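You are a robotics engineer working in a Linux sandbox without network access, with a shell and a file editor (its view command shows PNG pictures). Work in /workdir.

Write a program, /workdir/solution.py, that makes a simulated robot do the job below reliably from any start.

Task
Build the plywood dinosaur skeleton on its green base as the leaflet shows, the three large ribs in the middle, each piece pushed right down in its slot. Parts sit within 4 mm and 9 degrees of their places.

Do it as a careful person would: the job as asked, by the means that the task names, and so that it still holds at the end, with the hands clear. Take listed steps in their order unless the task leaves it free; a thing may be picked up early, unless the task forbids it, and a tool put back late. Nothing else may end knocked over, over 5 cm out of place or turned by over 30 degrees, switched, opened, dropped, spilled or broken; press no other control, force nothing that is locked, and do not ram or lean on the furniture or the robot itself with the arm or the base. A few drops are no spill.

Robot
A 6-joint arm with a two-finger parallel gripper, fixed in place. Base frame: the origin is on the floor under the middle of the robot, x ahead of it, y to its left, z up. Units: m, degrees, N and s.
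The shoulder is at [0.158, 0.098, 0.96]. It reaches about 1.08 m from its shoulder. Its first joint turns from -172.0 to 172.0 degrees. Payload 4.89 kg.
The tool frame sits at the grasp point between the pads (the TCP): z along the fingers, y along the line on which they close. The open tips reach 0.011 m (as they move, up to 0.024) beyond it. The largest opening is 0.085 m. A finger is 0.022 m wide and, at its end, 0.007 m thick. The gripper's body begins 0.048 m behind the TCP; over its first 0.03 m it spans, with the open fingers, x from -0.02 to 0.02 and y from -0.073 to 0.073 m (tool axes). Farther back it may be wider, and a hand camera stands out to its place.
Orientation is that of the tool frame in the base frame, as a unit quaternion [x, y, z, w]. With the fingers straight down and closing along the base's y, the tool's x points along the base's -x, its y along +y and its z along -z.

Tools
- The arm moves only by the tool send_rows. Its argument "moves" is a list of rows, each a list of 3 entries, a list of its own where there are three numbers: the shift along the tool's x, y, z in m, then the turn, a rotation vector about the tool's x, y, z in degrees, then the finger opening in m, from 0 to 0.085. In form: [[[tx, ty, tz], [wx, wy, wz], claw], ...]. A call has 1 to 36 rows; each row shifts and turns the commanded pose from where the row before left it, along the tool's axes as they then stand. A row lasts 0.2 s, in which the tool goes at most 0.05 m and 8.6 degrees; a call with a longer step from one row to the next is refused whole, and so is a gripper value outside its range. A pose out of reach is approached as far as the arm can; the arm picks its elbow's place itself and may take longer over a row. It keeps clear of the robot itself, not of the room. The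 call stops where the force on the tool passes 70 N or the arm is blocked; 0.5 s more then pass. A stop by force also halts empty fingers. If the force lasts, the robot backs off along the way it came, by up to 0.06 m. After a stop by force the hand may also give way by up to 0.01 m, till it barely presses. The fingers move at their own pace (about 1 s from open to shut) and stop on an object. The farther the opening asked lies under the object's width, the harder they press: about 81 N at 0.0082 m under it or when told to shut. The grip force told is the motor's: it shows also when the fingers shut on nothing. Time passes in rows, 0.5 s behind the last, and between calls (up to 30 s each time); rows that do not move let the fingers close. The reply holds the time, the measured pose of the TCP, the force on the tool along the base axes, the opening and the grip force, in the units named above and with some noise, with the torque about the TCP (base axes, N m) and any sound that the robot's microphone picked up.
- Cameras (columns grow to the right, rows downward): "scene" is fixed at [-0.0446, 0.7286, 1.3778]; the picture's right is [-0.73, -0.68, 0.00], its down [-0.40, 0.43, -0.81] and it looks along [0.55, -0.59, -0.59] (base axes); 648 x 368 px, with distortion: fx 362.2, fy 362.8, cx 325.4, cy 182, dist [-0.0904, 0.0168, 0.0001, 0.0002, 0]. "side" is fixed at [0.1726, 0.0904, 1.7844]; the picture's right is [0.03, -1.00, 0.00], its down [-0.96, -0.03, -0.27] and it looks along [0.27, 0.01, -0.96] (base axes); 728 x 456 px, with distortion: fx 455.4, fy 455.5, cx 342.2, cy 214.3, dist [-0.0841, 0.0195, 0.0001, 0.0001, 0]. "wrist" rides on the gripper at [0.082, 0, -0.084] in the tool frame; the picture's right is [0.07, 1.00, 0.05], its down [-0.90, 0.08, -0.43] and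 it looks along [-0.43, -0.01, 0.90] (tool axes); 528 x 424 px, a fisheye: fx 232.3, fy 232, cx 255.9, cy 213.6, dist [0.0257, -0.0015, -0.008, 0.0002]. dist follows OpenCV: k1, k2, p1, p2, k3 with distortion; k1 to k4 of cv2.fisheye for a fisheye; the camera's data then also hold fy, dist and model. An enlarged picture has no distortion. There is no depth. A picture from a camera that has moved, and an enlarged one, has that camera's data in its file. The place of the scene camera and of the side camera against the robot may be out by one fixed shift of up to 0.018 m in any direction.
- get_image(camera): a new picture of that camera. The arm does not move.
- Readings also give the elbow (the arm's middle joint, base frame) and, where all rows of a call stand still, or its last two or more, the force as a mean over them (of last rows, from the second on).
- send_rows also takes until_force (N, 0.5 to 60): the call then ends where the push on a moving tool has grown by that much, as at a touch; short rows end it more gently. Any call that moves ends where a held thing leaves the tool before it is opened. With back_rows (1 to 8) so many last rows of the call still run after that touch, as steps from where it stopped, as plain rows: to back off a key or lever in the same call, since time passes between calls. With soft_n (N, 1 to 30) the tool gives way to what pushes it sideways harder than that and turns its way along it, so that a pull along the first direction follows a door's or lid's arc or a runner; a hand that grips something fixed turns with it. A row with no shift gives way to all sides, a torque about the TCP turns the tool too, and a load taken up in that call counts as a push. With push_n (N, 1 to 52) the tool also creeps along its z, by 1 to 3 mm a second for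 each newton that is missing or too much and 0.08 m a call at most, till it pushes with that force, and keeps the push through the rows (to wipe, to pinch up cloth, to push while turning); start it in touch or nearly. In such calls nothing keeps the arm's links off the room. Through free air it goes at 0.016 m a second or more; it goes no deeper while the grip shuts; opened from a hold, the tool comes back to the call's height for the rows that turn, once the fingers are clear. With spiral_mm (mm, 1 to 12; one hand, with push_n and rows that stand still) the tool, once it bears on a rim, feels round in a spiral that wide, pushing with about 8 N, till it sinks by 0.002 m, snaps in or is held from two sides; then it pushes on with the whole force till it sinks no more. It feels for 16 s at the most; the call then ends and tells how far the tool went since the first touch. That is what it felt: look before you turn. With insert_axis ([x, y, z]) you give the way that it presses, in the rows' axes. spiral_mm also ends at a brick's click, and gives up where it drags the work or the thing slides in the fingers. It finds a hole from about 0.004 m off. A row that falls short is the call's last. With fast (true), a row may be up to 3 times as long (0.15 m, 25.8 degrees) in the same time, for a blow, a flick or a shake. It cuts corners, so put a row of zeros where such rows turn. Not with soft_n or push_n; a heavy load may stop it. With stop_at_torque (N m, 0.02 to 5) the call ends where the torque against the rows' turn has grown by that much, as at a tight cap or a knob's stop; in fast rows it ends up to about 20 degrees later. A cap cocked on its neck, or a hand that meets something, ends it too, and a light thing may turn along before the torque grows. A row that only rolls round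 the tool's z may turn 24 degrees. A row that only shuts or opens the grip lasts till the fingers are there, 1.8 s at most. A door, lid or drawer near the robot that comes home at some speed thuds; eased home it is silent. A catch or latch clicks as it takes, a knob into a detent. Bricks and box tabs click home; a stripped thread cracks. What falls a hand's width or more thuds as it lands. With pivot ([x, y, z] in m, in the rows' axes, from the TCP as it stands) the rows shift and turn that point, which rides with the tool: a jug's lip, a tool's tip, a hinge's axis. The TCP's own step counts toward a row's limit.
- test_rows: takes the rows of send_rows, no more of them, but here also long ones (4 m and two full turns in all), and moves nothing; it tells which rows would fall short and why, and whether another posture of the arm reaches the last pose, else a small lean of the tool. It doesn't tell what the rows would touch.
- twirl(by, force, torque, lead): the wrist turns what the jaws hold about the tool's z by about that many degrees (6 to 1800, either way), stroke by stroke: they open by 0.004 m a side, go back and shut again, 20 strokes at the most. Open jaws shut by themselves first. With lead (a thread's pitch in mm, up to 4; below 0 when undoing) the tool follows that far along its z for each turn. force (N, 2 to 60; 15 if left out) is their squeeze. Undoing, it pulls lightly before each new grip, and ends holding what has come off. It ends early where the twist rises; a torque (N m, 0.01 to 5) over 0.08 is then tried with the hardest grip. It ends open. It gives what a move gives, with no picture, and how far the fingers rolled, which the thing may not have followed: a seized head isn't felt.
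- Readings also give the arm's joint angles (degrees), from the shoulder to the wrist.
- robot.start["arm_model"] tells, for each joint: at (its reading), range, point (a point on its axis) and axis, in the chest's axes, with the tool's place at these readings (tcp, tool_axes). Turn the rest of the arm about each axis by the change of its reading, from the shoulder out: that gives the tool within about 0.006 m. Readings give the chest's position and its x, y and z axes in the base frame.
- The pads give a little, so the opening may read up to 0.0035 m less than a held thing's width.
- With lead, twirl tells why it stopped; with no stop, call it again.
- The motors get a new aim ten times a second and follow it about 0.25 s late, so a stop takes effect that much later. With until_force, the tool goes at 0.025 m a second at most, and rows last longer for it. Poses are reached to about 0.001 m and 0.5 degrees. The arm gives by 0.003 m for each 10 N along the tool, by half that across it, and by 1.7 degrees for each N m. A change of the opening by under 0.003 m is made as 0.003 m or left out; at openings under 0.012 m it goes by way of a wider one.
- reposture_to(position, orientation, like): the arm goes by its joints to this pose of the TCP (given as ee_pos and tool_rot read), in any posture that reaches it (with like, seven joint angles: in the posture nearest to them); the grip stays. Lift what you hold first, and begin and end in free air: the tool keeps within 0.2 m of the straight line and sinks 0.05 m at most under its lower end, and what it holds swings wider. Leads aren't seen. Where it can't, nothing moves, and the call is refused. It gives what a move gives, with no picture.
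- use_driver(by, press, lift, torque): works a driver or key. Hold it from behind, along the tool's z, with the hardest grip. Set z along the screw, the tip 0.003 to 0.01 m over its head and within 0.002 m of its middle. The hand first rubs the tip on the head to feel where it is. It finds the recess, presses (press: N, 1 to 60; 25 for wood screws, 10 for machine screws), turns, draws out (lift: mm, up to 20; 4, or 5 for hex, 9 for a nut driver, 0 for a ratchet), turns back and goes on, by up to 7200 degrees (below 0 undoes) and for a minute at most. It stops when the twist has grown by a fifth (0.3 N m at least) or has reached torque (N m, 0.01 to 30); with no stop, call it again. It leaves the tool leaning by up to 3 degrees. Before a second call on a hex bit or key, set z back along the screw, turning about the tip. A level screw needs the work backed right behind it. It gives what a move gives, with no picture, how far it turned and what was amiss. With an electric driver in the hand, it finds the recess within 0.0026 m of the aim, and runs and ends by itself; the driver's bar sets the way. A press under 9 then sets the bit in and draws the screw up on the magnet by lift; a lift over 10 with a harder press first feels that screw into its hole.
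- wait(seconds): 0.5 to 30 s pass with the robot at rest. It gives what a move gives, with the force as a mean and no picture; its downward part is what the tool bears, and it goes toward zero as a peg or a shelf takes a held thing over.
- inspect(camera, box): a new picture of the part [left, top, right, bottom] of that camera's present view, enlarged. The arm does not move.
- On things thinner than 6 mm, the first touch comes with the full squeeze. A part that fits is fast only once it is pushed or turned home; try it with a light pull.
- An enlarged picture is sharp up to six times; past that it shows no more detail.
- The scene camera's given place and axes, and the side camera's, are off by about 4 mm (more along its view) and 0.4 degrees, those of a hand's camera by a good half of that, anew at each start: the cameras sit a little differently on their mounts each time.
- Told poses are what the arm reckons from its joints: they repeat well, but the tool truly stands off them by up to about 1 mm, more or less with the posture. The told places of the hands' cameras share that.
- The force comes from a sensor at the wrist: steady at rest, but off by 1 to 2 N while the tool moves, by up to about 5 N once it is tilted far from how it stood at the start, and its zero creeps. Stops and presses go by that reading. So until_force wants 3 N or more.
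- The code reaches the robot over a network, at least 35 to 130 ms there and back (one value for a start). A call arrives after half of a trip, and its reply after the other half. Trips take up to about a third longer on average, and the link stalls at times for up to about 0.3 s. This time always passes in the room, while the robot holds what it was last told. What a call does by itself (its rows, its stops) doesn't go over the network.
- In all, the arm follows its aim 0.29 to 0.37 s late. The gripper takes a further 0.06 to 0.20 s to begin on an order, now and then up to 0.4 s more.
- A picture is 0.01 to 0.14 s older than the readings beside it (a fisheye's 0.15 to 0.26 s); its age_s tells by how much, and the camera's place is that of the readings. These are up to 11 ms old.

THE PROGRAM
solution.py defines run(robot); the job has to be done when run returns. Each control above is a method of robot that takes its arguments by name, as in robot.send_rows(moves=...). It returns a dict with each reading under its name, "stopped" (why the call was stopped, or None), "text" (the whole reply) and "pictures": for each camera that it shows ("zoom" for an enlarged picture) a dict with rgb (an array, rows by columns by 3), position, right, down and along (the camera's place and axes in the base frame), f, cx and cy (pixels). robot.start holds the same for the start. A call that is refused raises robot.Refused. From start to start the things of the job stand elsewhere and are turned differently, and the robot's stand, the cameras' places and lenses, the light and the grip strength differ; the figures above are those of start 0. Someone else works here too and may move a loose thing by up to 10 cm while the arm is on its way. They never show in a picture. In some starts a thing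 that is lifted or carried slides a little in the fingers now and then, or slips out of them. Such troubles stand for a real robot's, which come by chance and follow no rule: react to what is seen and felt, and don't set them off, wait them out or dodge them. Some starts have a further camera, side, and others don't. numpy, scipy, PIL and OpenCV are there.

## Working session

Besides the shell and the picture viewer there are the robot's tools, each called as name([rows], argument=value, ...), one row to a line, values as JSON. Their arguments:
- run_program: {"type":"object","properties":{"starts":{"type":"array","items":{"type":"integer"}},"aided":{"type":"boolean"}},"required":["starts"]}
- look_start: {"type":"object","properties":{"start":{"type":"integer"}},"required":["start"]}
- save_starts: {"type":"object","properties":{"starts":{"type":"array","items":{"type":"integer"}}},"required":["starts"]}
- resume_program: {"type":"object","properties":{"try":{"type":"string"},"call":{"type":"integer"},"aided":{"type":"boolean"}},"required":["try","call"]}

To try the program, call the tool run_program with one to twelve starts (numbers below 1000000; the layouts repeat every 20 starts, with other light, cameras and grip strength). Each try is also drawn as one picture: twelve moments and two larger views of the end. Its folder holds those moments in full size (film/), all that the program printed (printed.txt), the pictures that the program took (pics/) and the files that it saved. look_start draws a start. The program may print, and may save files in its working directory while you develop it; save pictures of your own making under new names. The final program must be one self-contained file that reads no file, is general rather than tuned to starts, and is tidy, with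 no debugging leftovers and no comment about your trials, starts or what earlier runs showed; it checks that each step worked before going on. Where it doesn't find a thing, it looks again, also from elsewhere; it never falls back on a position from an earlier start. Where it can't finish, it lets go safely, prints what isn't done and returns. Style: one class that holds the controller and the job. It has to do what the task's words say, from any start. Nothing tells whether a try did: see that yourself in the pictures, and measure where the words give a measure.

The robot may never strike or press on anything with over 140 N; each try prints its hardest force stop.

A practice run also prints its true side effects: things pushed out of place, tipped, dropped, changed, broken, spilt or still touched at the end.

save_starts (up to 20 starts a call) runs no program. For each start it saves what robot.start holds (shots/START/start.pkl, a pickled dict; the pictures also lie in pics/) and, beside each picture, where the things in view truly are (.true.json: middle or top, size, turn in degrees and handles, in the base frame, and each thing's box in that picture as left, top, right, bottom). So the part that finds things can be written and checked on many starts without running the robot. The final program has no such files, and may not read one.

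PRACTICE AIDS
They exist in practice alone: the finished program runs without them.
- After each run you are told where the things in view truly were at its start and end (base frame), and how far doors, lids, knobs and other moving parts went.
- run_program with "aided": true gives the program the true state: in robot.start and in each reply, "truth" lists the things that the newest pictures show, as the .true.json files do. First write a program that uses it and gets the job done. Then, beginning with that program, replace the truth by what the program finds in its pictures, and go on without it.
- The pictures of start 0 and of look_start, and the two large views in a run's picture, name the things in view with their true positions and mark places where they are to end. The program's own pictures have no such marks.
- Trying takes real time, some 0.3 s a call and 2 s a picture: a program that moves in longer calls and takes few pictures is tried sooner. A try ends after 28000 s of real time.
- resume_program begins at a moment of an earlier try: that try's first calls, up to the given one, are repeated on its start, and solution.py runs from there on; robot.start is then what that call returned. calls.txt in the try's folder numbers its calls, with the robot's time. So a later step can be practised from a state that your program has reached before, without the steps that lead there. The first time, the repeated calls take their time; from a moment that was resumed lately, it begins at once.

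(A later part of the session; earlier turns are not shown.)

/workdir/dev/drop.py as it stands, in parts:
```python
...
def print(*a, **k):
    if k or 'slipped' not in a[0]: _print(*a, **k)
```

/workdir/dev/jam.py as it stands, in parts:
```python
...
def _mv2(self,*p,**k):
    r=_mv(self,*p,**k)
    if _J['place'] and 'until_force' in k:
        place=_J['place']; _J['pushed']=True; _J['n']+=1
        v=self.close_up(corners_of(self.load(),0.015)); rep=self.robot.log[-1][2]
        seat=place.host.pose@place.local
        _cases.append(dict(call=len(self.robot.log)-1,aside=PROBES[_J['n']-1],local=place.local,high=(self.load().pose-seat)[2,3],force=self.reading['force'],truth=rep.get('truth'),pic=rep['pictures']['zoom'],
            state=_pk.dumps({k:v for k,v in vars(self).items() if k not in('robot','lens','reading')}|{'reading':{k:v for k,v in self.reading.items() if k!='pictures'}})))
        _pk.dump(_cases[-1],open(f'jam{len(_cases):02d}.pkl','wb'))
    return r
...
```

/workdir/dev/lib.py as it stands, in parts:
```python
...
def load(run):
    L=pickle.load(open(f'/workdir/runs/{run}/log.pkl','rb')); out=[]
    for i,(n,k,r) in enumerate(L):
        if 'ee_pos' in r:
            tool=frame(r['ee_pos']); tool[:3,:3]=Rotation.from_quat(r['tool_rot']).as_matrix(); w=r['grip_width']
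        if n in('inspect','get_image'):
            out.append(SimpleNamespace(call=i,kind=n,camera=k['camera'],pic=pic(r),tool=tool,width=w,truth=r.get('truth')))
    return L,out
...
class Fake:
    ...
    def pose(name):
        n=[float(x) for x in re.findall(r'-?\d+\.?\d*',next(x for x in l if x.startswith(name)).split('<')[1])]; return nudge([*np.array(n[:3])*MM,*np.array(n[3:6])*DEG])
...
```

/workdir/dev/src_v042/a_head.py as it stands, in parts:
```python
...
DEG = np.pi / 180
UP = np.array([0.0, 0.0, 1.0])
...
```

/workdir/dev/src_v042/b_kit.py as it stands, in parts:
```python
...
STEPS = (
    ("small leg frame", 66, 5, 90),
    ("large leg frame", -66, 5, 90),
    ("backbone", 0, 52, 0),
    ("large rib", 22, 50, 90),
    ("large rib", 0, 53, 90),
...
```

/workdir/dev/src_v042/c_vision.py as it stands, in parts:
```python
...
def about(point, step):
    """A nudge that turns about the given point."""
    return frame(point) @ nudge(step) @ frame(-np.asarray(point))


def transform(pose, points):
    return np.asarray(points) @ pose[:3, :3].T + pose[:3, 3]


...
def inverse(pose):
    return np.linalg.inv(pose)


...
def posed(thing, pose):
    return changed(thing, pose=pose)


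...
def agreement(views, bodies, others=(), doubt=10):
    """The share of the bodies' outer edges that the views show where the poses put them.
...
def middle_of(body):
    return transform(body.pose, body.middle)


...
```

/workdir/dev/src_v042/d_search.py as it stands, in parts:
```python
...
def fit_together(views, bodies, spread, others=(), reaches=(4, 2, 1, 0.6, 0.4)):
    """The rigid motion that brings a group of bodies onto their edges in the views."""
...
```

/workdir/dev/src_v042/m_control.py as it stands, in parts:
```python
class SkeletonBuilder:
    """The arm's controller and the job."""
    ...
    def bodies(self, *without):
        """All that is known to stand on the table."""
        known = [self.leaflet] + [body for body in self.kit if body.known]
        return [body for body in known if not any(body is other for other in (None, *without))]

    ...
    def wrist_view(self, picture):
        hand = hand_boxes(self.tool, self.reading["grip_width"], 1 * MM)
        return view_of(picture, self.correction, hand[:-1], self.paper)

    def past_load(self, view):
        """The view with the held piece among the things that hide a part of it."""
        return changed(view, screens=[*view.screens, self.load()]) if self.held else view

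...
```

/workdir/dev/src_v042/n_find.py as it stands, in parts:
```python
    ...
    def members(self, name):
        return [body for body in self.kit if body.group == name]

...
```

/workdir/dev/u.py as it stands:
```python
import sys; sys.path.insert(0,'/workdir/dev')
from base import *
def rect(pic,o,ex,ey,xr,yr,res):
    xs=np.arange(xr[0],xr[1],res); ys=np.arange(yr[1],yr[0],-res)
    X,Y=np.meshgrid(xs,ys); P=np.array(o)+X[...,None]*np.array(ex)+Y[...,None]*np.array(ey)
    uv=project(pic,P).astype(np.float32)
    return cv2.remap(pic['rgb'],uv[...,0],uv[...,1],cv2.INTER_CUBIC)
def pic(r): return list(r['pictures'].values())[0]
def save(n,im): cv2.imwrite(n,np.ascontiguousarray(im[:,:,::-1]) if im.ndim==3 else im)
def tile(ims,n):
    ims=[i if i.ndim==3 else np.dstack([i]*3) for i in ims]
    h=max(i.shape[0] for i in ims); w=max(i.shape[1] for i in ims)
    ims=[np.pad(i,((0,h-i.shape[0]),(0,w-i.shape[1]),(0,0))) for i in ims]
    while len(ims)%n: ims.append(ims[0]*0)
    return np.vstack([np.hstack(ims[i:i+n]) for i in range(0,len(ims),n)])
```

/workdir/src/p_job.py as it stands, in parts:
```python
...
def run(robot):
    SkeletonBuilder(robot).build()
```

run_program(starts=[134,0,2], aided=true)

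```text
start 134: the program ran to its end; ended at 1411 s after 620 calls; force stops 0; side effects: none; picture: runs/044_start134/film.png
truly, at the start (base frame, m): small leg frame middle [0.181, 0.674, 0.796], turned 136.0 degrees; large leg frame middle [0.224, 0.718, 0.801], turned 136.0 degrees; large rib middle [0.65, 0.266, 0.789], turned 133.0 degrees; large rib middle [0.716, 0.194, 0.789], turned 133.0 degrees; large rib middle [0.727, 0.271, 0.789], turned 133.0 degrees; small rib middle [0.606, 0.224, 0.779], turned 133.0 degrees; small rib middle [0.671, 0.153, 0.779], turned 133.0 degrees; tail bone middle [0.549, 0.197, 0.763], turned 133.0 degrees; tail bone middle [0.594, 0.148, 0.763], turned 133.0 degrees; tail bone middle [0.639, 0.099, 0.763], turned 133.0 degrees; neck frill middle [0.139, 0.631, 0.781], turned 136.0 degrees; horn piece middle [0.141, 0.544, 0.769], turned 136.0 degrees; dinosaur skull middle [0.079, 0.519, 0.758], turned 129.0 degrees; dinosaur backbone middle [0.337, 0.327, 0.786], turned -45.0 degrees; rib holder middle [0.661, 0.209, 0.743], turned -47.0 degrees; backbone holder middle [0.336, 0.327, 0.776], turned -45.0 degrees
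truly, at the end (base frame, m): small leg frame middle [0.372, 0.498, 0.795], turned 39.0 degrees; large leg frame middle [0.456, 0.395, 0.8], turned 39.0 degrees; large rib middle [0.527, 0.476, 0.783], turned -60.0 degrees; large rib middle [0.587, 0.417, 0.783], turned 120.0 degrees; large rib middle [0.766, 0.347, 0.783], turned 105.0 degrees; small rib middle [0.477, 0.258, 0.773], turned 105.0 degrees; small rib middle [0.228, 0.488, 0.773], turned 150.0 degrees; tail bone middle [0.297, 0.776, 0.757], turned 150.0 degrees; tail bone middle [0.505, 0.329, 0.738], turned -143.0 degrees; tail bone middle [0.639, 0.099, 0.763], turned 133.0 degrees; neck frill middle [0.139, 0.631, 0.781], turned 136.0 degrees; horn piece middle [0.141, 0.544, 0.769], turned 136.0 degrees; dinosaur skull middle [0.079, 0.519, 0.758], turned 129.0 degrees; dinosaur backbone middle [0.415, 0.446, 0.826], turned -51.0 degrees; skeleton base middle [0.414, 0.446, 0.743], turned -51.0 degrees; backbone holder middle [0.336, 0.328, 0.776], turned -45.0 degrees
Stopped: the tail bone cannot be reached where it lies. Not put in: large rib, large rib, large rib, small rib, small rib, tail bone, tail bone, tail bone, neck frill, skull, horn piece.

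start 0: the program ran to its end; ended at 873 s after 506 calls; force stops 0; side effects: none; picture: runs/044_start0/film.png
truly, at the start (base frame, m): small leg frame middle [0.291, 0.475, 0.796], turned 118.0 degrees; large leg frame middle [0.341, 0.502, 0.801], turned 118.0 degrees; large rib middle [0.677, -0.018, 0.79], turned 130.0 degrees; large rib middle [0.736, -0.089, 0.79], turned 130.0 degrees; large rib middle [0.751, -0.017, 0.79], turned 130.0 degrees; small rib middle [0.633, -0.055, 0.78], turned 130.0 degrees; small rib middle [0.692, -0.125, 0.78], turned 130.0 degrees; tail bone middle [0.578, -0.078, 0.764], turned 130.0 degrees; tail bone middle [0.618, -0.127, 0.764], turned 130.0 degrees; tail bone middle [0.659, -0.175, 0.764], turned 130.0 degrees; neck frill middle [0.24, 0.448, 0.782], turned 118.0 degrees; horn piece middle [0.218, 0.368, 0.771], turned 118.0 degrees; dinosaur skull middle [0.437, 0.553, 0.76], turned -90.0 degrees; dinosaur backbone middle [0.359, 0.172, 0.786], turned -53.0 degrees; rib holder middle [0.684, -0.072, 0.745], turned -50.0 degrees
truly, at the end (base frame, m): small leg frame middle [0.413, 0.338, 0.795], turned 44.0 degrees; large leg frame middle [0.501, 0.248, 0.8], turned 44.0 degrees; large rib middle [0.442, 0.308, 0.832], turned 44.0 degrees; large rib middle [0.457, 0.293, 0.835], turned 44.0 degrees; large rib middle [0.472, 0.278, 0.836], turned 44.0 degrees; small rib middle [0.428, 0.323, 0.837], turned 44.0 degrees; small rib middle [0.486, 0.263, 0.844], turned 44.0 degrees; tail bone middle [0.52, 0.228, 0.842], turned 44.0 degrees; tail bone middle [0.553, 0.194, 0.827], turned 44.0 degrees; tail bone middle [0.659, -0.175, 0.764], turned 130.0 degrees; neck frill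 middle [0.24, 0.448, 0.782], turned 118.0 degrees; horn piece middle [0.218, 0.368, 0.771], turned 118.0 degrees; dinosaur skull middle [0.437, 0.553, 0.76], turned -90.0 degrees; dinosaur backbone middle [0.458, 0.292, 0.825], turned -46.0 degrees; skeleton base middle [0.457, 0.293, 0.745], turned -46.0 degrees; leaflet middle [0.695, 0.39, 0.865], turned -60.0 degrees
Stopped: the tail bone could not be put in its place. Not put in: tail bone, tail bone, neck frill, skull, horn piece.

start 2: the program ran to its end; ended at 773 s after 482 calls; force stops 0; side effects: none; picture: runs/044_start2/film.png
truly, at the start (base frame, m): small leg frame middle [0.257, 0.614, 0.795], turned 135.0 degrees; large leg frame middle [0.297, 0.654, 0.8], turned 135.0 degrees; large rib middle [0.647, 0.156, 0.789], turned 118.0 degrees; large rib middle [0.689, 0.076, 0.789], turned 118.0 degrees; large rib middle [0.718, 0.142, 0.789], turned 118.0 degrees; small rib middle [0.597, 0.13, 0.78], turned 118.0 degrees; small rib middle [0.639, 0.049, 0.78], turned 118.0 degrees; tail bone middle [0.539, 0.118, 0.764], turned 118.0 degrees; tail bone middle [0.568, 0.063, 0.764], turned 118.0 degrees; tail bone middle [0.597, 0.008, 0.764], turned 118.0 degrees; neck frill middle [0.217, 0.574, 0.781], turned 135.0 degrees; horn piece middle [0.218, 0.493, 0.77], turned 135.0 degrees; dinosaur skull middle [0.092, 0.523, 0.76], turned 134.0 degrees; dinosaur backbone middle [0.347, 0.246, 0.786], turned -61.0 degrees; skeleton base middle [0.439, 0.359, 0.745], turned -67.0 degrees; leaflet middle [0.621, 0.518, 0.879], turned -52.0 degrees
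truly, at the end (base frame, m): small leg frame middle [0.415, 0.416, 0.794], turned 24.0 degrees; large leg frame middle [0.464, 0.302, 0.799], turned 23.0 degrees; large rib middle [0.431, 0.378, 0.831], turned -157.0 degrees; large rib middle [0.439, 0.359, 0.834], turned -157.0 degrees; large rib middle [0.447, 0.34, 0.835], turned -157.0 degrees; small rib middle [0.423, 0.397, 0.835], turned -157.0 degrees; small rib middle [0.455, 0.321, 0.843], turned -157.0 degrees; tail bone middle [0.474, 0.277, 0.841], turned 23.0 degrees; tail bone middle [0.482, 0.256, 0.83], turned 23.0 degrees; tail bone middle [0.491, 0.236, 0.819], turned 23.0 degrees; neck frill middle [0.405, 0.439, 0.849], turned 23.0 degrees; horn piece middle [0.387, 0.482, 0.867], turned -157.0 degrees; dinosaur skull middle [0.384, 0.489, 0.839], turned -67.0 degrees; dinosaur backbone middle [0.439, 0.358, 0.824], turned -67.0 degrees; skeleton base middle [0.439, 0.359, 0.745], turned -67.0 degrees; leaflet middle [0.621, 0.518, 0.879], turned -52.0 degrees
```

```bash
cd /workdir; for s in 0 134; do echo "=== $s"; awk '/^STEP tail/{f=1} f' runs/044_start$s/dbg.txt | grep -v "miss\|truth" | head -64 | cut -c1-130; done
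```

```text
=== 0
STEP tail bone 347.5 187
   fit rib holder 4 0.9752 <-0.8 -0.1 0.0 | 0.0 0.0 0.0>
   fit tail bone 1 0.9286 <0.0 -0.1 0.0 | -0.1 -0.0 -0.0>
  shut 0.04 0.04002 [-0.4, 0.0, 0.8] <0.1 0.5 0.4 | -0.0 -0.1 0.0> lean 0.1274 twist 63.06 -63
   held 0.9
   slid <0.0 0.2 0.7 | -0.1 0.2 0.0>
   fit base 9 0.9814 <0.2 0.1 0.1 | 0.0 -0.0 0.0>
   held 0.958
   slid <0.0 -0.1 0.0 | 0.0 -0.2 -0.1>
   fit base 9 0.9822 <-0.1 0.1 0.2 | 0.0 -0.0 -0.0>
  in (0, 1.8) <-2.1 -0.1 0.6 | -0.0 0.1 0.0> [-0.7, 0.2, 1.5]
   held 0.9583
   slid <0.0 0.3 0.2 | -0.0 -0.0 -0.0>
   fit base 9 0.8714 <0.1 -0.1 0.0 | 0.0 -0.0 0.1>
  in (0, -1.8) <1.4 0.2 -11.9 | -0.1 0.0 0.1> [-0.5, 0.9, 2.6]
   held 0.9576
   slid <0.1 -0.1 0.2 | 0.1 0.4 0.0>
   fit base 9 0.9621 <0.2 0.3 -0.2 | -0.0 -0.0 -0.3>
  in (0, 3.5) <-4.5 0.5 -10.6 | -0.1 -0.2 -0.2> [-0.7, 0.2, 3.0]
   held 0.9573
   slid <0.1 0.1 -0.2 | 0.1 -0.2 0.0>
   fit base 9 0.9764 <-0.0 -0.1 -0.0 | -0.0 -0.0 0.1>
  in (1.8, 0) <0.3 -1.5 0.7 | -0.0 0.2 -0.1> [0.1, 0.9, 3.3]
   held 0.8917
   slid <-0.1 -0.2 -0.2 | -0.0 -0.0 0.0>
   fit base 9 0.861 <-0.0 0.5 -0.1 | -0.0 -0.0 -0.5>
  in (0, 0) <0.1 -0.5 0.6 | -0.1 0.2 -0.1> [0.0, 0.9, 3.8]
   fit tail bone 1 0.9684 <0.2 -0.1 0.4 | -0.0 0.1 0.1>
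STEP tail bone 421.8 238
   fit rib holder 3 0.9691 <0.4 -0.0 0.0 | 0.0 0.0 -0.0>
   fit tail bone 1 0.9143 <-0.0 -0.0 0.0 | -0.1 0.0 0.0>
  shut 0.04 0.04002 [-0.7, 0.4, 0.9] <0.3 0.1 0.1 | -0.2 0.1 0.0> lean 0.1073 twist 66.05 -66
   held 0.9167
   slid <-0.0 0.2 0.5 | 0.1 0.0 -0.1>
   fit base 10 0.9737 <0.3 -0.0 0.1 | 0.0 -0.0 0.1>
   held 0.9576
   slid <0.1 -0.1 0.2 | 0.1 -0.1 0.1>
   fit base 10 0.9744 <-0.1 0.1 0.2 | 0.0 0.0 -0.1>
  in (0, 1.8) <-2.3 0.1 0.8 | 0.1 -0.1 0.1> [-0.5, 0.0, 1.4]
   held 0.9583
   slid <-0.0 0.3 0.0 | -0.0 -0.0 -0.0>
   fit base 10 0.965 <0.0 0.0 0.1 | 0.0 0.0 -0.0>
  in (0, -1.8) <0.9 -0.2 -1.3 | -0.0 -0.3 0.2> [1.1, -0.6, 4.5]
   held 0.958
   slid <0.1 -0.2 0.3 | 0.0 0.2 -0.0>
   fit base 10 0.7941 <0.1 -0.1 0.0 | -0.0 -0.0 0.1>
  in (0, 3.5) <-3.4 -0.5 1.0 | 0.0 -0.0 0.2> [0.4, -0.4, 2.0]
   held 0.9587
   slid <-0.0 -0.1 -0.9 | -0.1 -0.4 -0.0>
   fit base 10 0.786 <0.0 -0.0 -0.0 | 0.0 -0.0 0.0>
  in (1.8, 0) <0.7 -1.9 0.9 | -0.0 0.2 0.2> [0.6, -0.1, 1.7]
   held 0.8983
   slid <0.0 0.3 0.6 | 0.2 0.1 0.1>
   fit base 10 0.7169 <0.0 0.0 -0.0 | 0.0 -0.0 -0.0>
  in (0, 0) <0.2 0.5 0.9 | 0.2 0.3 0.3> [-0.2, 0.3, 1.0]
   fit tail bone 1 0.4906 <0.7 -1.5 5.6 | -3.5 -1.8 -0.5>
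  shut 0.0055 0.04002 [-0.6, 0.4, 1.3] <0.1 -0.4 -1.0 | 0.3 -0.0 -0.1> lean 4.028 twist -51.08 51
   fit tail bone 1 0.54 <-0.5 -1.2 1.4 | -2.5 1.4 0.1>
  shut 0.0055 0.04002 [0.2, 0.1, 1.3] <-0.3 0.6 -0.4 | 0.1 0.1 -0.1> lean 6.072 twist -49.62 49.5
   fit tail bone 1 0.6133 <-0.3 -0.6 1.7 | -1.3 -1.0 -0.1>
  shut 0.0055 0.04002 [-0.3, 0.0, 0.7] <-0.1 -0.1 -0.5 | 0.2 -0.1 -0.1> lean 7.472 twist -49.5 49.5
   fit tail bone 1 0.5946 <-0.5 -0.8 -0.4 | -1.9 1.3 0.5>
  shut 0.0055 0.04002 [-0.2, -0.2, 0.3] <0.6 0.1 -0.3 | 0.1 -0.1 0.2> lean 9.214 twist -47.98 48.4
   fit backbone holder 3 0.7558 <-0.5 -0.3 0.0 | -0.0 -0.0 -0.3>
=== 134
STEP tail bone 341.5 186
   fit rib holder 4 0.875 <-0.3 0.0 0.0 | 0.0 -0.0 -0.1>
   fit tail bone 1 0.9189 <-0.0 -0.1 0.0 | -0.1 0.0 -0.1>
  shut 0.0423 0.04231 [-0.4, 0.1, 0.4] <-0.3 0.3 -0.3 | -0.1 -0.2 0.0> lean 0.1396 twist 35.52 -35.6
   held 0.8906
   slid <-0.1 -0.3 -0.2 | 0.1 -0.3 -0.1>
   fit base 9 0.9692 <-0.2 -0.0 0.0 | -0.0 -0.0 0.1>
   held 0.9381
   slid <-0.0 0.1 -0.1 | -0.0 0.1 0.0>
   fit base 9 0.9783 <0.0 0.1 0.0 | -0.0 -0.0 -0.1>
  in (0, 1.8) <-1.9 0.1 1.1 | 0.1 0.1 -0.1> [-0.4, 0.7, 3.3]
   held 0.9558
   slid <-0.1 0.0 -0.1 | -0.0 -0.1 0.0>
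   fit base 9 0.976 <0.0 0.0 -0.0 | -0.0 -0.0 -0.0>
  in (0, -1.8) <1.5 0.4 0.1 | 0.1 -0.0 -0.1> [-1.0, -0.9, 4.3]
   held 0.9554
   slid <-0.0 -0.2 0.5 | 0.0 0.2 -0.0>
   fit base 9 0.976 <0.1 -0.1 -0.1 | -0.0 -0.0 0.0>
  in (0, 3.5) <-4.2 -0.0 -12.1 | 0.2 0.1 -0.1> [0.0, -0.1, 2.7]
   held 0.9474
   slid <-0.0 0.3 -0.5 | -0.2 -0.1 -0.1>
   fit base 9 0.9781 <-0.2 -0.0 0.1 | 0.0 -0.0 0.0>
  in (1.8, 0) <-0.1 -1.5 0.6 | -0.5 -0.3 -0.2> [-0.7, 0.1, 3.8]
   held 0.9027
   slid <-0.0 -0.3 0.1 | 0.2 0.0 0.1>
   fit base 9 0.9084 <0.1 0.3 0.0 | 0.0 -0.0 -0.2>
  in (0, 0) <0.1 0.3 0.7 | 0.1 0.0 -0.3> [-0.8, -0.1, 3.5]
   fit tail bone 1 0.9688 <-0.5 -0.0 0.1 | 0.0 0.2 0.0>
STEP tail bone 409.4 232
   fit rib holder 3 0.9719 <0.3 0.1 0.0 | 0.0 -0.0 -0.0>
   fit tail bone 1 0.9178 <-0.1 -0.1 0.0 | -0.1 0.1 -0.1>
  shut 0.0423 0.04231 [-0.3, 0.2, 0.3] <-0.5 0.0 -0.9 | -0.0 -0.2 -0.0> lean 0.1656 twist 41.2 -41.3
   held 0.9219
   slid <0.0 -0.1 0.1 | 0.0 0.1 -0.2>
   fit base 10 0.9778 <-0.0 0.3 0.0 | -0.0 0.0 0.4>
   held 0.9565
   slid <-0.0 -0.3 0.1 | -0.1 -0.3 0.3>
   fit base 10 0.9825 <0.0 0.0 -0.1 | -0.0 -0.0 -0.1>
  in (0, 1.8) <-1.5 0.3 1.5 | 0.2 -0.1 -0.2> [-0.3, 0.1, 1.4]
   held 0.9565
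   slid <-0.1 -0.1 0.0 | 0.1 0.1 -0.1>
   fit base 10 0.9812 <-0.1 -0.0 0.1 | -0.0 -0.0 -0.0>
  in (0, -1.8) <2.0 -0.0 1.7 | -0.1 -0.4 -0.4> [0.0, 0.2, 1.8]
   held 0.9565
   slid <0.0 -0.2 0.1 | -0.0 0.1 -0.0>
   fit base 10 0.9786 <0.1 -0.0 -0.0 | -0.0 -0.0 -0.0>
  in (0, 3.5) <-4.4 0.5 -4.2 | -0.2 0.0 -0.0> [-0.7, 0.3, 2.1]
   held 0.9565
   slid <0.1 0.4 0.0 | 0.0 0.0 0.1>
   fit base 10 0.8268 <0.0 -0.0 0.0 | -0.0 -0.0 0.2>
  in (1.8, 0) <-0.7 -1.7 -4.4 | -0.3 -0.1 0.3> [-0.8, 0.1, 1.8]
   held 0.9043
   slid <0.0 0.2 0.0 | -0.0 -0.0 -0.2>
   fit base 10 0.772 <-0.0 0.0 0.0 | -0.0 0.0 -0.1>
  in (0, 0) <-1.0 -0.2 -0.4 | -0.0 -0.0 0.1> [1.1, -1.8, 5.4]
   fit tail bone 1 0.0922 <0.8 0.3 -5.3 | 1.4 -4.3 -0.0>
   fit rib holder 2 0.8792 <-0.3 0.2 -0.0 | -0.0 -0.0 -0.1>
   fit backbone holder 3 0.7224 <-0.6 0.0 -0.0 | -0.0 -0.0 0.0>
   fit backbone holder 3 0.7166 <-0.6 0.1 -0.0 | -0.0 -0.0 0.0>
   fit base 10 0.3844 <4.6 -0.4 0.0 | -0.0 -0.0 0.0>
   fit base 10 0.5023 <7.0 -0.4 0.0 | -0.0 0.0 -0.2>
   fit base 10 0.3844 <4.6 -0.4 0.0 | -0.0 -0.0 0.0>
   cloud 652 [0.508, 0.321, 0.753]
   poses tail bone 3.278 [0.867, 0.87, 0.867, 0.867, 0.867, 0.87, 0.87]
```

```bash
cd /workdir/dev && cat > t50.py <<'E'
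from lib import *
def case(f):
    c=pickle.load(open(f,'rb')); s=int(f.split('start')[1].split('/')[0])
    B=SkeletonBuilder(Fake(pickle.load(open(f'/workdir/shots/{s%40}/start.pkl','rb')))); vars(B).update(pickle.loads(c['state'])); return c,B
if __name__=='__main__':
  for f in sorted(glob.glob('/workdir/runs/044*/jam*.pkl')):
    c,B=case(f); T={t['name']:t for t in c['truth']}; o=''
    for n,b in (('dinosaur backbone',B.built[2]),('small leg frame',B.built[0]),('large leg frame',B.built[1])):
        if n in T: o+=f" | {n.split()[0][0]} {((T[n]['centre']-middle_of(b))@B.base.pose[:3,:3]*1e3).round(1)} t{T[n].get('tilt')}"
    print(f.split('start')[1][:-4],B.held.kind[:5],c['aside'],'high %.1f'%(c['high']*1e3),'F',c['force'][2],o)
E
python3 t50.py
```

```text
0/jam01 tail  (0, 1.8) high -0.5 F 1.5  | d [-1.2  0.1 -0.2] t0 | s [-0.6 -0.2 -0.2] t1 | l [-0.9  0.5 -0.4] t1
0/jam02 tail  (0, -1.8) high 11.9 F 2.6  | d [0.1 0.3 1.8] t3 | s [-0.   0.6 -0.3] t0 | l [-0.2  0.  -0.4] t0
0/jam03 tail  (0, 3.5) high 10.7 F 3.0  | d [-0.1  0.   4. ] t4 | s [-0.2  0.6 -0.1] t0 | l [-0.4 -0.6 -0.2] t1
0/jam04 tail  (1.8, 0) high -0.7 F 3.3  | d [0.7 0.8 0. ] t1 | s [ 0.6 -0.1 -0.1] t0 | l [-0.5  1.1 -0.1] t0
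0/jam05 tail  (0, 0) high -0.6 F 3.8  | d [0.7 0.3 1.1] t2 | s [ 0.6 -0.1 -0. ] t0 | l [-0.4 -0.  -0. ] t0
0/jam06 tail  (0, 1.8) high -0.8 F 1.4  | d [-2.3  0.1 -0.2] t0 | s [-1.  -0.2 -0.3] t1 | l [-1.3 -0.8 -0.3] t1
0/jam07 tail  (0, -1.8) high 1.3 F 4.5  | d [-1.6  0.8 12.7] t13 | s [ 6.7  0.9 -0.4] t0 | l [ 0.8  0.  -0.4] t6
0/jam08 tail  (0, 3.5) high -1.0 F 2.0  | d [13.9  0.4  2.7] t3 | s [13.8 -0.1  5.6] t1 | l [12.8  0.2 -0.4] t0
0/jam09 tail  (1.8, 0) high -0.8 F 1.7  | d [18.2  0.7  2.7] t3 | s [18.1  0.1  5.6] t0 | l [17.7  1.2 -0.4] t0
0/jam10 tail  (0, 0) high -0.9 F 1.0  | d [21.   0.8 -0.3] t1 | s [19.4  0.2 -0.4] t2 | l [19.2 -0.1 -0.4] t2
0/jam11 tail  (0, 1.8) high -0.6 F 1.6  | d [-1.5 -0.5  0.8] t1 | s [-0.3 -0.1 -0.3] t1 | l [-1.2 -0.1 -0.3] t1
0/jam12 tail  (0, -1.8) high -0.5 F 1.9  | d [ 1.1 -0.4 -0.1] t1 | s [ 0.9 -0.1 -0.2] t1 | l [-0.  -0.1 -0.2] t1
0/jam13 tail  (0, 3.5) high -0.0 F 3.8  | d [-1.1  0.2 13. ] t12 | s [ 6.5  0.2 -0.1] t0 | l [ 0.6  0.6 -0.1] t6
0/jam14 tail  (1.8, 0) high 0.0 F 3.9  | d [ 1.9  0.3 13. ] t12 | s [ 9.5 -1.1 -0.2] t0 | l [ 3.6  0.8 -0.2] t6
0/jam15 tail  (0, 0) high -0.5 F 3.6  | d [ 4.1 -0.3 12.9] t13 | s [11.7 -0.1 -0.2] t0 | l [ 5.7 -0.1 -0.2] t6
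0/jam16 tail  (0, 1.8) high -0.6 F 1.7  | d [-1.5 -0.3  0.9] t1 | s [-0.3  0.1 -0.2] t1 | l [-1.2  0.2 -0.2] t1
0/jam17 tail  (0, -1.8) high 1.3 F 4.6  | d [-0.8  0.4 13.8] t13 | s [ 8.2  0.6 -0.3] t0 | l [ 1.6  0.3 -0.3] t6
0/jam18 tail  (0, 3.5) high -0.4 F 2.1  | d [11.9 -0.3  2.8] t3 | s [11.7  0.   6.7] t0 | l [10.8 -0.  -0.3] t0
0/jam19 tail  (1.8, 0) high -1.0 F 1.4  | d [18.2  0.7  1.8] t2 | s [17.4  0.3  4.7] t1 | l [16.4  0.3 -0.3] t0
0/jam20 tail  (0, 0) high -1.0 F 2.0  | d [20.4  0.1 -0.2] t1 | s [19.5 -0.3  0.6] t3 | l [18.6 -0.3 -0.3] t2
0/jam21 tail  (0, 1.8) high 0.5 F 3.8  | d [ 0.3  0.  12.8] t12 | s [ 7.1 -0.2 -0.3] t0 | l [ 1.3  0.4 -0.3] t5
0/jam22 tail  (0, -1.8) high -1.0 F 1.5  | d [ 1.6  0.1 -0.2] t1 | s [ 2.7 -0.2 -0.3] t1 | l [ 2.6  0.4 -0.3] t1
0/jam23 tail  (0, 3.5) high -0.1 F 3.6  | d [ 2.3  0.8 12.8] t12 | s [11.2 -0.  -0.3] t0 | l [ 4.   0.3 -0.3] t6
0/jam24 tail  (1.8, 0) high -0.2 F 2.4  | d [17.1  0.3  2.8] t3 | s [16.9  0.1  6.7] t0 | l [16.   1.2 -0.3] t0
0/jam25 tail  (0, 0) high -0.3 F 2.2  | d [19.9  0.3  0.8] t1 | s [18.2  0.2  0.7] t3 | l [17.4 -0.3 -0.3] t2
134/jam01 tail  (0, 1.8) high -1.1 F 3.3  | d [-0.8  0.8  2.1] t3 | s [-0.1  0.8 -0.2] t1 | l [-0.8  1.  -0.7] t1
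134/jam02 tail  (0, -1.8) high -0.1 F 4.3  | d [2.8 0.4 0.1] t1 | s [ 1.3  1.  -0.2] t1 | l [ 1.4  0.5 -0.7] t1
134/jam03 tail  (0, 3.5) high 12.1 F 2.7  | d [1.3 0.3 3.2] t3 | s [ 1.2  1.  -0.1] t0 | l [-0.1  0.4 -0.6] t0
134/jam04 tail  (1.8, 0) high -0.6 F 3.8  | d [1.3 1.8 1.1] t2 | s [ 1.4  1.  -0.2] t0 | l [ 0.7  1.3 -0.7] t0
134/jam05 tail  (0, 0) high -0.7 F 3.5  | d [0.6 0.7 1.1] t2 | s [ 1.4  1.  -0.2] t0 | l [ 0.7  0.7 -0.7] t0
134/jam06 tail  (0, 1.8) high -1.5 F 1.4  | d [-0.7  0.3  1.1] t2 | s [-0.   0.1 -0.2] t1 | l [-0.7  0.7 -0.6] t1
134/jam07 tail  (0, -1.8) high -1.7 F 1.8  | d [2.1 0.6 1.1] t2 | s [ 1.4  0.3 -0.2] t1 | l [ 1.5  0.1 -0.7] t1
134/jam08 tail  (0, 3.5) high 4.3 F 2.1  | d [-0.1  1.   8.1] t8 | s [ 2.2 -0.3 -0.2] t4 | l [ 1.5  0.1 -0.6] t4
134/jam09 tail  (1.8, 0) high 4.4 F 1.8  | d [4.9 0.9 8.1] t8 | s [10.6  0.4 -0.2] t0 | l [ 6.3  1.5 -0.6] t4
134/jam10 tail  (0, 0) high 0.4 F 5.4  | d [ 4.9  0.9 13.1] t12 | s [10.6  0.5 -0.2] t0 | l [ 6.3  1.4 -0.7] t4
2/jam01 tail  (0, 1.8) high 10.0 F 0.2  | d [-2.8 -0.2  0.2] t0 | s [-1.3  0.1 -0.2] t2 | l [-2.6  0.1 -0.4] t2
2/jam02 tail  (0, -1.8) high 12.0 F 3.2  | d [0.8 0.4 3.2] t3 | s [ 0.   0.5 -0.2] t0 | l [-0.3  0.1 -0.4] t0
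2/jam03 tail  (0, 3.5) high 11.1 F 3.0  | d [0.7 0.4 3.3] t3 | s [ 0.8  0.2 -0. ] t0 | l [-0.4  0.2 -0.2] t0
2/jam04 tail  (1.8, 0) high -0.9 F 4.1  | d [0.7 0.4 3.4] t3 | s [-0.   0.6  0. ] t0 | l [-0.4  0.1 -0.2] t0
2/jam05 tail  (0, 0) high -1.0 F 3.2  | d [-0.3  0.4  1.4] t1 | s [-0.1  0.5  0.1] t0 | l [-0.4 -0.6 -0.1] t0
2/jam06 tail  (0, 1.8) high -0.8 F 1.9  | d [-2.5  1.   1.4] t2 | s [-1.  2.  0.] t1 | l [-1.4  0.2 -0.2] t1
2/jam07 tail  (0, -1.8) high 6.0 F 2.8  | d [-0.3  1.2  7.4] t7 | s [-0.1  1.5 -0. ] t1 | l [-1.4  0.3 -0.2] t1
2/jam08 tail  (0, 3.5) high 3.3 F 4.6  | d [-1.5  0.6  9.1] t9 | s [ 0.   1.5 -0.2] t1 | l [-2.2  0.7 -0.4] t2
2/jam09 tail  (1.8, 0) high -0.9 F 0.4  | d [-0.6  0.3  1.1] t1 | s [-0.4  0.6 -0.2] t0 | l [-0.4 -0.  -0.4] t0
2/jam10 tail  (0, 0) high -0.8 F 2.3  | d [-0.2  1.   0.1] t1 | s [-0.4  0.8 -0.3] t0 | l [-0.4 -0.5 -0.5] t0
2/jam11 tail  (0, 1.8) high -1.1 F 0.9  | d [-1.4 -0.5  1.2] t1 | s [-0.4 -0.9 -0.1] t1 | l [-1.2 -0.3 -0.4] t1
2/jam12 tail  (0, -1.8) high -1.6 F 1.3  | d [ 2.  -0.5  1.3] t1 | s [ 1.2 -0.4 -0. ] t1 | l [ 0.4  0.7 -0.2] t1
2/jam13 tail  (0, 3.5) high -1.4 F 0.3  | d [-4.5 -0.2  6.4] t6 | s [0.2 0.  0. ] t1 | l [-3.3 -0.5 -0.1] t3
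2/jam14 tail  (1.8, 0) high 7.4 F 0.1  | d [-1.1 -0.1  6.5] t6 | s [ 1.3 -0.1  0.1] t0 | l [-0.9  0.2 -0.1] t2
2/jam15 tail  (0, 0) high -1.2 F 1.8  | d [-0.5  0.4  1.7] t1 | s [ 0.5 -0.2  0.4] t0 | l [-0.7 -0.1  0.2] t0
2/jam16 neck  (0, 1.8) high 0.4 F 5.7  | d [-2.6 -0.1  1.5] t2 | s [-1.5 -0.8  0.1] t2 | l [-1.5 -0.1  0. ] t1
2/jam17 neck  (0, -1.8) high 0.4 F 6.3  | d [ 0.1 -0.3  3.4] t3 | s [ 0.3 -0.5  0. ] t1 | l [ 0.3 -0.1 -0.1] t1
2/jam18 neck  (0, 3.5) high 13.9 F 3.3  | d [-1.3 -1.4  0.4] t0 | s [-0.7 -0.4 -0. ] t1 | l [-1.1 -1.2 -0.1] t0
2/jam19 neck  (1.8, 0) high 0.0 F 2.9  | d [-0.7  0.1  2.3] t2 | s [-0.6  0.2 -0.1] t0 | l [-0.6  0.1 -0.1] t0
2/jam20 neck  (0, 0) high -0.5 F 5.3  | d [-0.6 -0.1  3.2] t3 | s [-0.5 -0.6 -0.2] t0 | l [-0.8 -0.5 -0.3] t0
2/jam21 skull (0, 1.8) high 0.0 F 1.5  | d [-1.3 -0.5  0.3] t0 | s [-0.8  0.3 -0.2] t0 | l [-1.1 -0.3 -0.2] t0
2/jam22 skull (0, -1.8) high 11.3 F 2.6  | d [2.1 0.2 9.3] t8 | s [ 1.3  0.5 -0.2] t2 | l [-1.3 -0.2 -0.2] t0
2/jam23 skull (0, 3.5) high 15.4 F 3.2  | d [3.6 0.7 7.3] t7 | s [ 1.4  0.4 -0.1] t3 | l [ 1.1 -0.1 -0.2] t3
2/jam24 skull (1.8, 0) high -1.1 F 1.3  | d [ 0.1 -0.1  2.3] t2 | s [ 0.2 -0.2 -0.1] t0 | l [-0.6  0.6 -0.2] t0
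2/jam25 skull (0, 0) high -0.9 F 3.6  | d [-2.3 -0.1  0.4] t0 | s [-0.8  0.4 -0.1] t1 | l [-1.1 -0.2 -0.1] t0
2/jam26 horn  (0, 1.8) high -1.6 F 0.4  | d [-0.  -0.2  1.4] t1 | s [ 0.1  0.  -0.1] t1 | l [-0.8  0.1 -0.2] t1
2/jam27 horn  (0, -1.8) high 1.7 F 2.6  | d [-0.  -0.2  7.3] t7 | s [-0.8  0.3 -0.1] t0 | l [-1.2 -0.8 -0.2] t0
2/jam28 horn  (0, 3.5) high -1.4 F 1.2  | d [1.2 0.3 1.3] t1 | s [ 0.9 -0.4 -0.1] t2 | l [ 0.1 -0.3 -0.2] t2
2/jam29 horn  (1.8, 0) high -1.1 F 0.9  | d [-0.9  0.2  0.4] t0 | s [-0.8  0.5 -0. ] t0 | l [-0.7  0.   0.8] t1
2/jam30 horn  (0, 0) high -1.6 F 2.0  | d [-0.9  0.2  1.4] t1 | s [-1.2 -0.2  0. ] t0 | l [-0.7 -0.1 -0.2] t0
```

```bash
cd /workdir/dev; cat > t51.py <<'E'
from t50 import *
def rock(B,view,x):
    upper=B.built[2:]; others=B.bodies(*upper)
    leg=B.built[0] if x>0 else B.built[1]
    pivot=transform(leg.pose,leg.high*UP)-14*B.mm*UP
    def tipped(a): return [posed(b,about(pivot,[0,0,0,*B.base.pose[:3,1]*a*np.sign(x)*DEG])@b.pose) for b in upper]
    A=np.arange(0,13,0.5); t=time.time()
    m=np.array([agreement([view],tipped(a),others,30) for a in A]); t1=time.time()-t
    R=[]
    for a in (0,3,6,9,12):
        mo=fit_together([view],tipped(a),(1,1,1,.5,.5,.5),others,(3,1.5,1))
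        bs=[posed(b,mo@b.pose) for b in tipped(a)]
        p=B.load().pose[:3,3]
        R.append((agreement([view],bs,others,30),-(transform(bs[0].pose@inverse(upper[0].pose),p)-p)[2]*1e3))
    return A[m.argmax()],m.max(),m[0],max(R),t1,time.time()-t-t1
for f in sorted(glob.glob('/workdir/runs/044*/jam*.pkl')):
    c,B=case(f); T={t['name']:t for t in c['truth']}
    d=((T['dinosaur backbone']['centre']-middle_of(B.built[2]))@B.base.pose[:3,:3]*1e3)
    if abs(d[0])>6: continue
    v=B.past_load(B.wrist_view(c['pic'])); x=c['local'][0,3]; lever=abs(x)*1e3-66*B.mm*1e3; tl=T['dinosaur backbone']['tilt']
    a,m,m0,r,t1,t2=rock(B,v,x)
    print(f.split('start')[1][:-4],B.held.kind[:5],'high %.1f'%(c['high']*1e3),'true t%d sink %.1f'%(tl,tl*DEG*lever),'| 1d %.1f %.2f (%.2f)'%(a,m,m0),'| fit %.2f sink %.1f'%r)
print(t1,t2)
E
python3 t51.py
```

```text
0/jam01 tail  high -0.5 true t0 sink 0.0 | 1d 2.0 0.84 (0.69) | fit 0.85 sink -2.5
0/jam02 tail  high 11.9 true t3 sink 1.4 | 1d 3.0 0.83 (0.59) | fit 0.83 sink 1.9
0/jam03 tail  high 10.7 true t4 sink 1.9 | 1d 6.5 0.78 (0.61) | fit 0.80 sink 0.7
0/jam04 tail  high -0.7 true t1 sink 0.5 | 1d 5.0 0.42 (0.36) | fit 0.78 sink 0.8
0/jam05 tail  high -0.6 true t2 sink 0.9 | 1d 1.0 0.77 (0.68) | fit 0.71 sink 1.4
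0/jam06 tail  high -0.8 true t0 sink 0.0 | 1d 1.0 0.30 (0.29) | fit 0.86 sink 0.9
0/jam07 tail  high 1.3 true t13 sink 11.2 | 1d 5.0 0.54 (0.28) | fit 0.79 sink 10.8
0/jam11 tail  high -0.6 true t1 sink 0.9 | 1d 0.0 0.43 (0.43) | fit 0.84 sink 2.1
0/jam12 tail  high -0.5 true t1 sink 0.9 | 1d 2.0 0.84 (0.53) | fit 0.83 sink 1.8
0/jam13 tail  high -0.0 true t12 sink 10.4 | 1d 2.5 0.57 (0.38) | fit 0.79 sink 11.3
0/jam14 tail  high 0.0 true t12 sink 10.4 | 1d 10.5 0.74 (0.13) | fit 0.79 sink 10.8
0/jam15 tail  high -0.5 true t13 sink 11.2 | 1d 12.5 0.60 (0.19) | fit 0.85 sink 9.5
0/jam16 tail  high -0.6 true t1 sink 0.9 | 1d 0.0 0.40 (0.40) | fit 0.83 sink 1.8
0/jam17 tail  high 1.3 true t13 sink 11.2 | 1d 7.0 0.59 (0.26) | fit 0.78 sink 10.7
0/jam21 tail  high 0.5 true t12 sink 10.4 | 1d 6.0 0.66 (0.23) | fit 0.79 sink 10.8
0/jam22 tail  high -1.0 true t1 sink 0.9 | 1d 5.0 0.78 (0.31) | fit 0.86 sink 1.2
0/jam23 tail  high -0.1 true t12 sink 10.4 | 1d 12.5 0.83 (0.21) | fit 0.84 sink 9.9
134/jam01 tail  high -1.1 true t3 sink 1.5 | 1d 4.5 0.57 (0.41) | fit 0.62 sink 0.2
134/jam02 tail  high -0.1 true t1 sink 0.5 | 1d 1.0 0.55 (0.50) | fit 0.70 sink 1.2
134/jam03 tail  high 12.1 true t3 sink 1.5 | 1d 5.5 0.85 (0.69) | fit 0.84 sink 2.3
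134/jam04 tail  high -0.6 true t2 sink 1.0 | 1d 8.5 0.33 (0.20) | fit 0.47 sink 2.7
134/jam05 tail  high -0.7 true t2 sink 1.0 | 1d 2.0 0.62 (0.48) | fit 0.63 sink 2.4
134/jam06 tail  high -1.5 true t2 sink 1.8 | 1d 0.0 0.32 (0.32) | fit 0.81 sink 2.7
134/jam07 tail  high -1.7 true t2 sink 1.8 | 1d 3.5 0.82 (0.41) | fit 0.80 sink 3.1
134/jam08 tail  high 4.3 true t8 sink 7.3 | 1d 0.5 0.66 (0.60) | fit 0.85 sink 8.5
134/jam09 tail  high 4.4 true t8 sink 7.3 | 1d 11.0 0.50 (0.20) | fit 0.89 sink 8.4
134/jam10 tail  high 0.4 true t12 sink 11.0 | 1d 12.5 0.56 (0.21) | fit 0.84 sink 9.9
2/jam01 tail  high 10.0 true t0 sink 0.0 | 1d 7.0 0.66 (0.45) | fit 0.74 sink -0.8
2/jam02 tail  high 12.0 true t3 sink 1.4 | 1d 1.0 0.73 (0.55) | fit 0.70 sink 2.2
2/jam03 tail  high 11.1 true t3 sink 1.4 | 1d 4.5 0.85 (0.47) | fit 0.81 sink 3.6
2/jam04 tail  high -0.9 true t3 sink 1.4 | 1d 3.5 0.59 (0.39) | fit 0.62 sink 4.3
2/jam05 tail  high -1.0 true t1 sink 0.5 | 1d 1.5 0.58 (0.38) | fit 0.60 sink 5.1
2/jam06 tail  high -0.8 true t2 sink 1.7 | 1d 0.0 0.38 (0.38) | fit 0.82 sink 2.2
2/jam07 tail  high 6.0 true t7 sink 6.0 | 1d 2.0 0.73 (0.63) | fit 0.77 sink 4.0
2/jam08 tail  high 3.3 true t9 sink 7.7 | 1d 0.5 0.66 (0.64) | fit 0.87 sink 8.5
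2/jam09 tail  high -0.9 true t1 sink 0.9 | 1d 0.5 0.70 (0.70) | fit 0.84 sink 1.6
2/jam10 tail  high -0.8 true t1 sink 0.9 | 1d 0.5 0.82 (0.80) | fit 0.82 sink 1.4
2/jam11 tail  high -1.1 true t1 sink 1.2 | 1d 0.0 0.36 (0.36) | fit 0.92 sink 1.9
2/jam12 tail  high -1.6 true t1 sink 1.2 | 1d 3.5 0.79 (0.24) | fit 0.88 sink 2.1
2/jam13 tail  high -1.4 true t6 sink 7.5 | 1d 0.0 0.29 (0.29) | fit 0.86 sink 7.6
2/jam14 tail  high 7.4 true t6 sink 7.5 | 1d 2.0 0.62 (0.38) | fit 0.92 sink 7.1
2/jam15 tail  high -1.2 true t1 sink 1.2 | 1d 1.0 0.86 (0.85) | fit 0.85 sink 1.4
2/jam16 neck  high 0.4 true t2 sink 0.9 | 1d 2.0 0.59 (0.39) | fit 0.92 sink 0.6
2/jam17 neck  high 0.4 true t3 sink 1.3 | 1d 1.5 0.58 (0.40) | fit 0.92 sink 1.5
2/jam18 neck  high 13.9 true t0 sink 0.0 | 1d 0.0 0.82 (0.82) | fit 0.93 sink 0.3
2/jam19 neck  high 0.0 true t2 sink 0.9 | 1d 3.0 0.85 (0.59) | fit 0.91 sink 1.5
2/jam20 neck  high -0.5 true t3 sink 1.3 | 1d 2.5 0.92 (0.67) | fit 0.92 sink 1.3
2/jam21 skull high 0.0 true t0 sink 0.0 | 1d 0.0 0.50 (0.50) | fit 0.50 sink 16.1
2/jam22 skull high 11.3 true t8 sink 11.0 | 1d 0.0 0.50 (0.50) | fit 0.50 sink 16.5
2/jam23 skull high 15.4 true t7 sink 9.6 | 1d 0.0 0.50 (0.50) | fit 0.50 sink 16.5
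2/jam24 skull high -1.1 true t2 sink 2.8 | 1d 0.0 0.50 (0.50) | fit 0.50 sink 16.2
2/jam25 skull high -0.9 true t0 sink 0.0 | 1d 0.0 0.50 (0.50) | fit 0.50 sink 15.9
2/jam26 horn  high -1.6 true t1 sink 1.2 | 1d 2.5 0.89 (0.60) | fit 0.91 sink 1.8
2/jam27 horn  high 1.7 true t7 sink 8.6 | 1d 10.0 0.81 (0.50) | fit 0.91 sink 9.3
2/jam28 horn  high -1.4 true t1 sink 1.2 | 1d 4.5 0.77 (0.42) | fit 0.90 sink 1.9
2/jam29 horn  high -1.1 true t0 sink 0.0 | 1d 0.0 0.47 (0.47) | fit 0.92 sink 1.1
2/jam30 horn  high -1.6 true t1 sink 1.2 | 1d 1.0 0.84 (0.82) | fit 0.92 sink 2.4
0.5658414363861084 0.508507251739502
```

```bash
cd /workdir/dev && nproc && cat > t52.py <<'E'
# replays logged runs (v033) and dumps the state at each release beyond the legs
import glob,pickle,sys,os
exec(''.join(open(f).read() for f in sorted(glob.glob('/workdir/dev/src_v033/[a-z]_*.py'))))
def dbg(*a): pass
def tr(*a): pass
def describe(*a): pass
def sounds(*a): pass
r=sys.argv[1]; L=pickle.load(open(f'{r}/log.pkl','rb'))
class Rp:
    Refused=KeyError
    def __init__(s): s.start=L[0][2]; s.i=0; s.log=[]
    def __getattr__(s,n):
        def g(**k):
            s.i+=1; assert L[s.i][0]==n,(s.i,n); return L[s.i][2]
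        return g
lg=SkeletonBuilder.let_go; N=[0]
def let_go(self):
    local=inverse(self.base.pose)@self.held.pose
    if abs(local[0,3])>0.08 and abs(local[1,3])<0.001:
        N[0]+=1; st={k:v for k,v in vars(self).items() if k not in('robot','lens','reading')}|{'reading':{k:v for k,v in self.reading.items() if k!='pictures'}}
        order=[s[0] for s in STEPS]; st['built']=sorted(self.members('skeleton')[1:],key=lambda b:order.index(b.kind))
        pickle.dump(dict(local=local,high=(self.load().pose-self.held.pose)[2,3],truth=None,pic=L[self.robot.i][2]['pictures']['zoom'],state=pickle.dumps(st)),open(f'{r}/jam{N[0]:02d}.pkl','wb'))
    lg(self)
SkeletonBuilder.let_go=let_go
try: run(Rp())
except AssertionError as e: print('diverged',e)
print(r,N)
E
ls -d ../runs/03[123]_start* | OMP_NUM_THREADS=1 OPENBLAS_NUM_THREADS=1 timeout 560 xargs -P $(nproc) -n1 python3 t52.py
```

```text
2
../runs/031_start101 [6]
The large rib slipped out of the fingers.
../runs/031_start100 [6]
../runs/031_start102 [6]
../runs/031_start104 [6]
The tail bone slipped out of the fingers.
../runs/031_start105 [6]
../runs/031_start107 [6]
../runs/032_start108 [6]
../runs/032_start109 [6]
../runs/032_start110 [6]
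../runs/032_start111 [6]
../runs/032_start112 [6]
../runs/032_start113 [6]
The skull slipped out of the fingers.
../runs/033_start103 [6]
The tail bone slipped out of the fingers.
../runs/033_start106 [6]
The large leg frame slipped out of the fingers.
../runs/033_start114 [6]
../runs/033_start115 [6]
../runs/033_start116 [6]
../runs/033_start117 [6]
../runs/033_start118 [6]
../runs/033_start119 [6]
```

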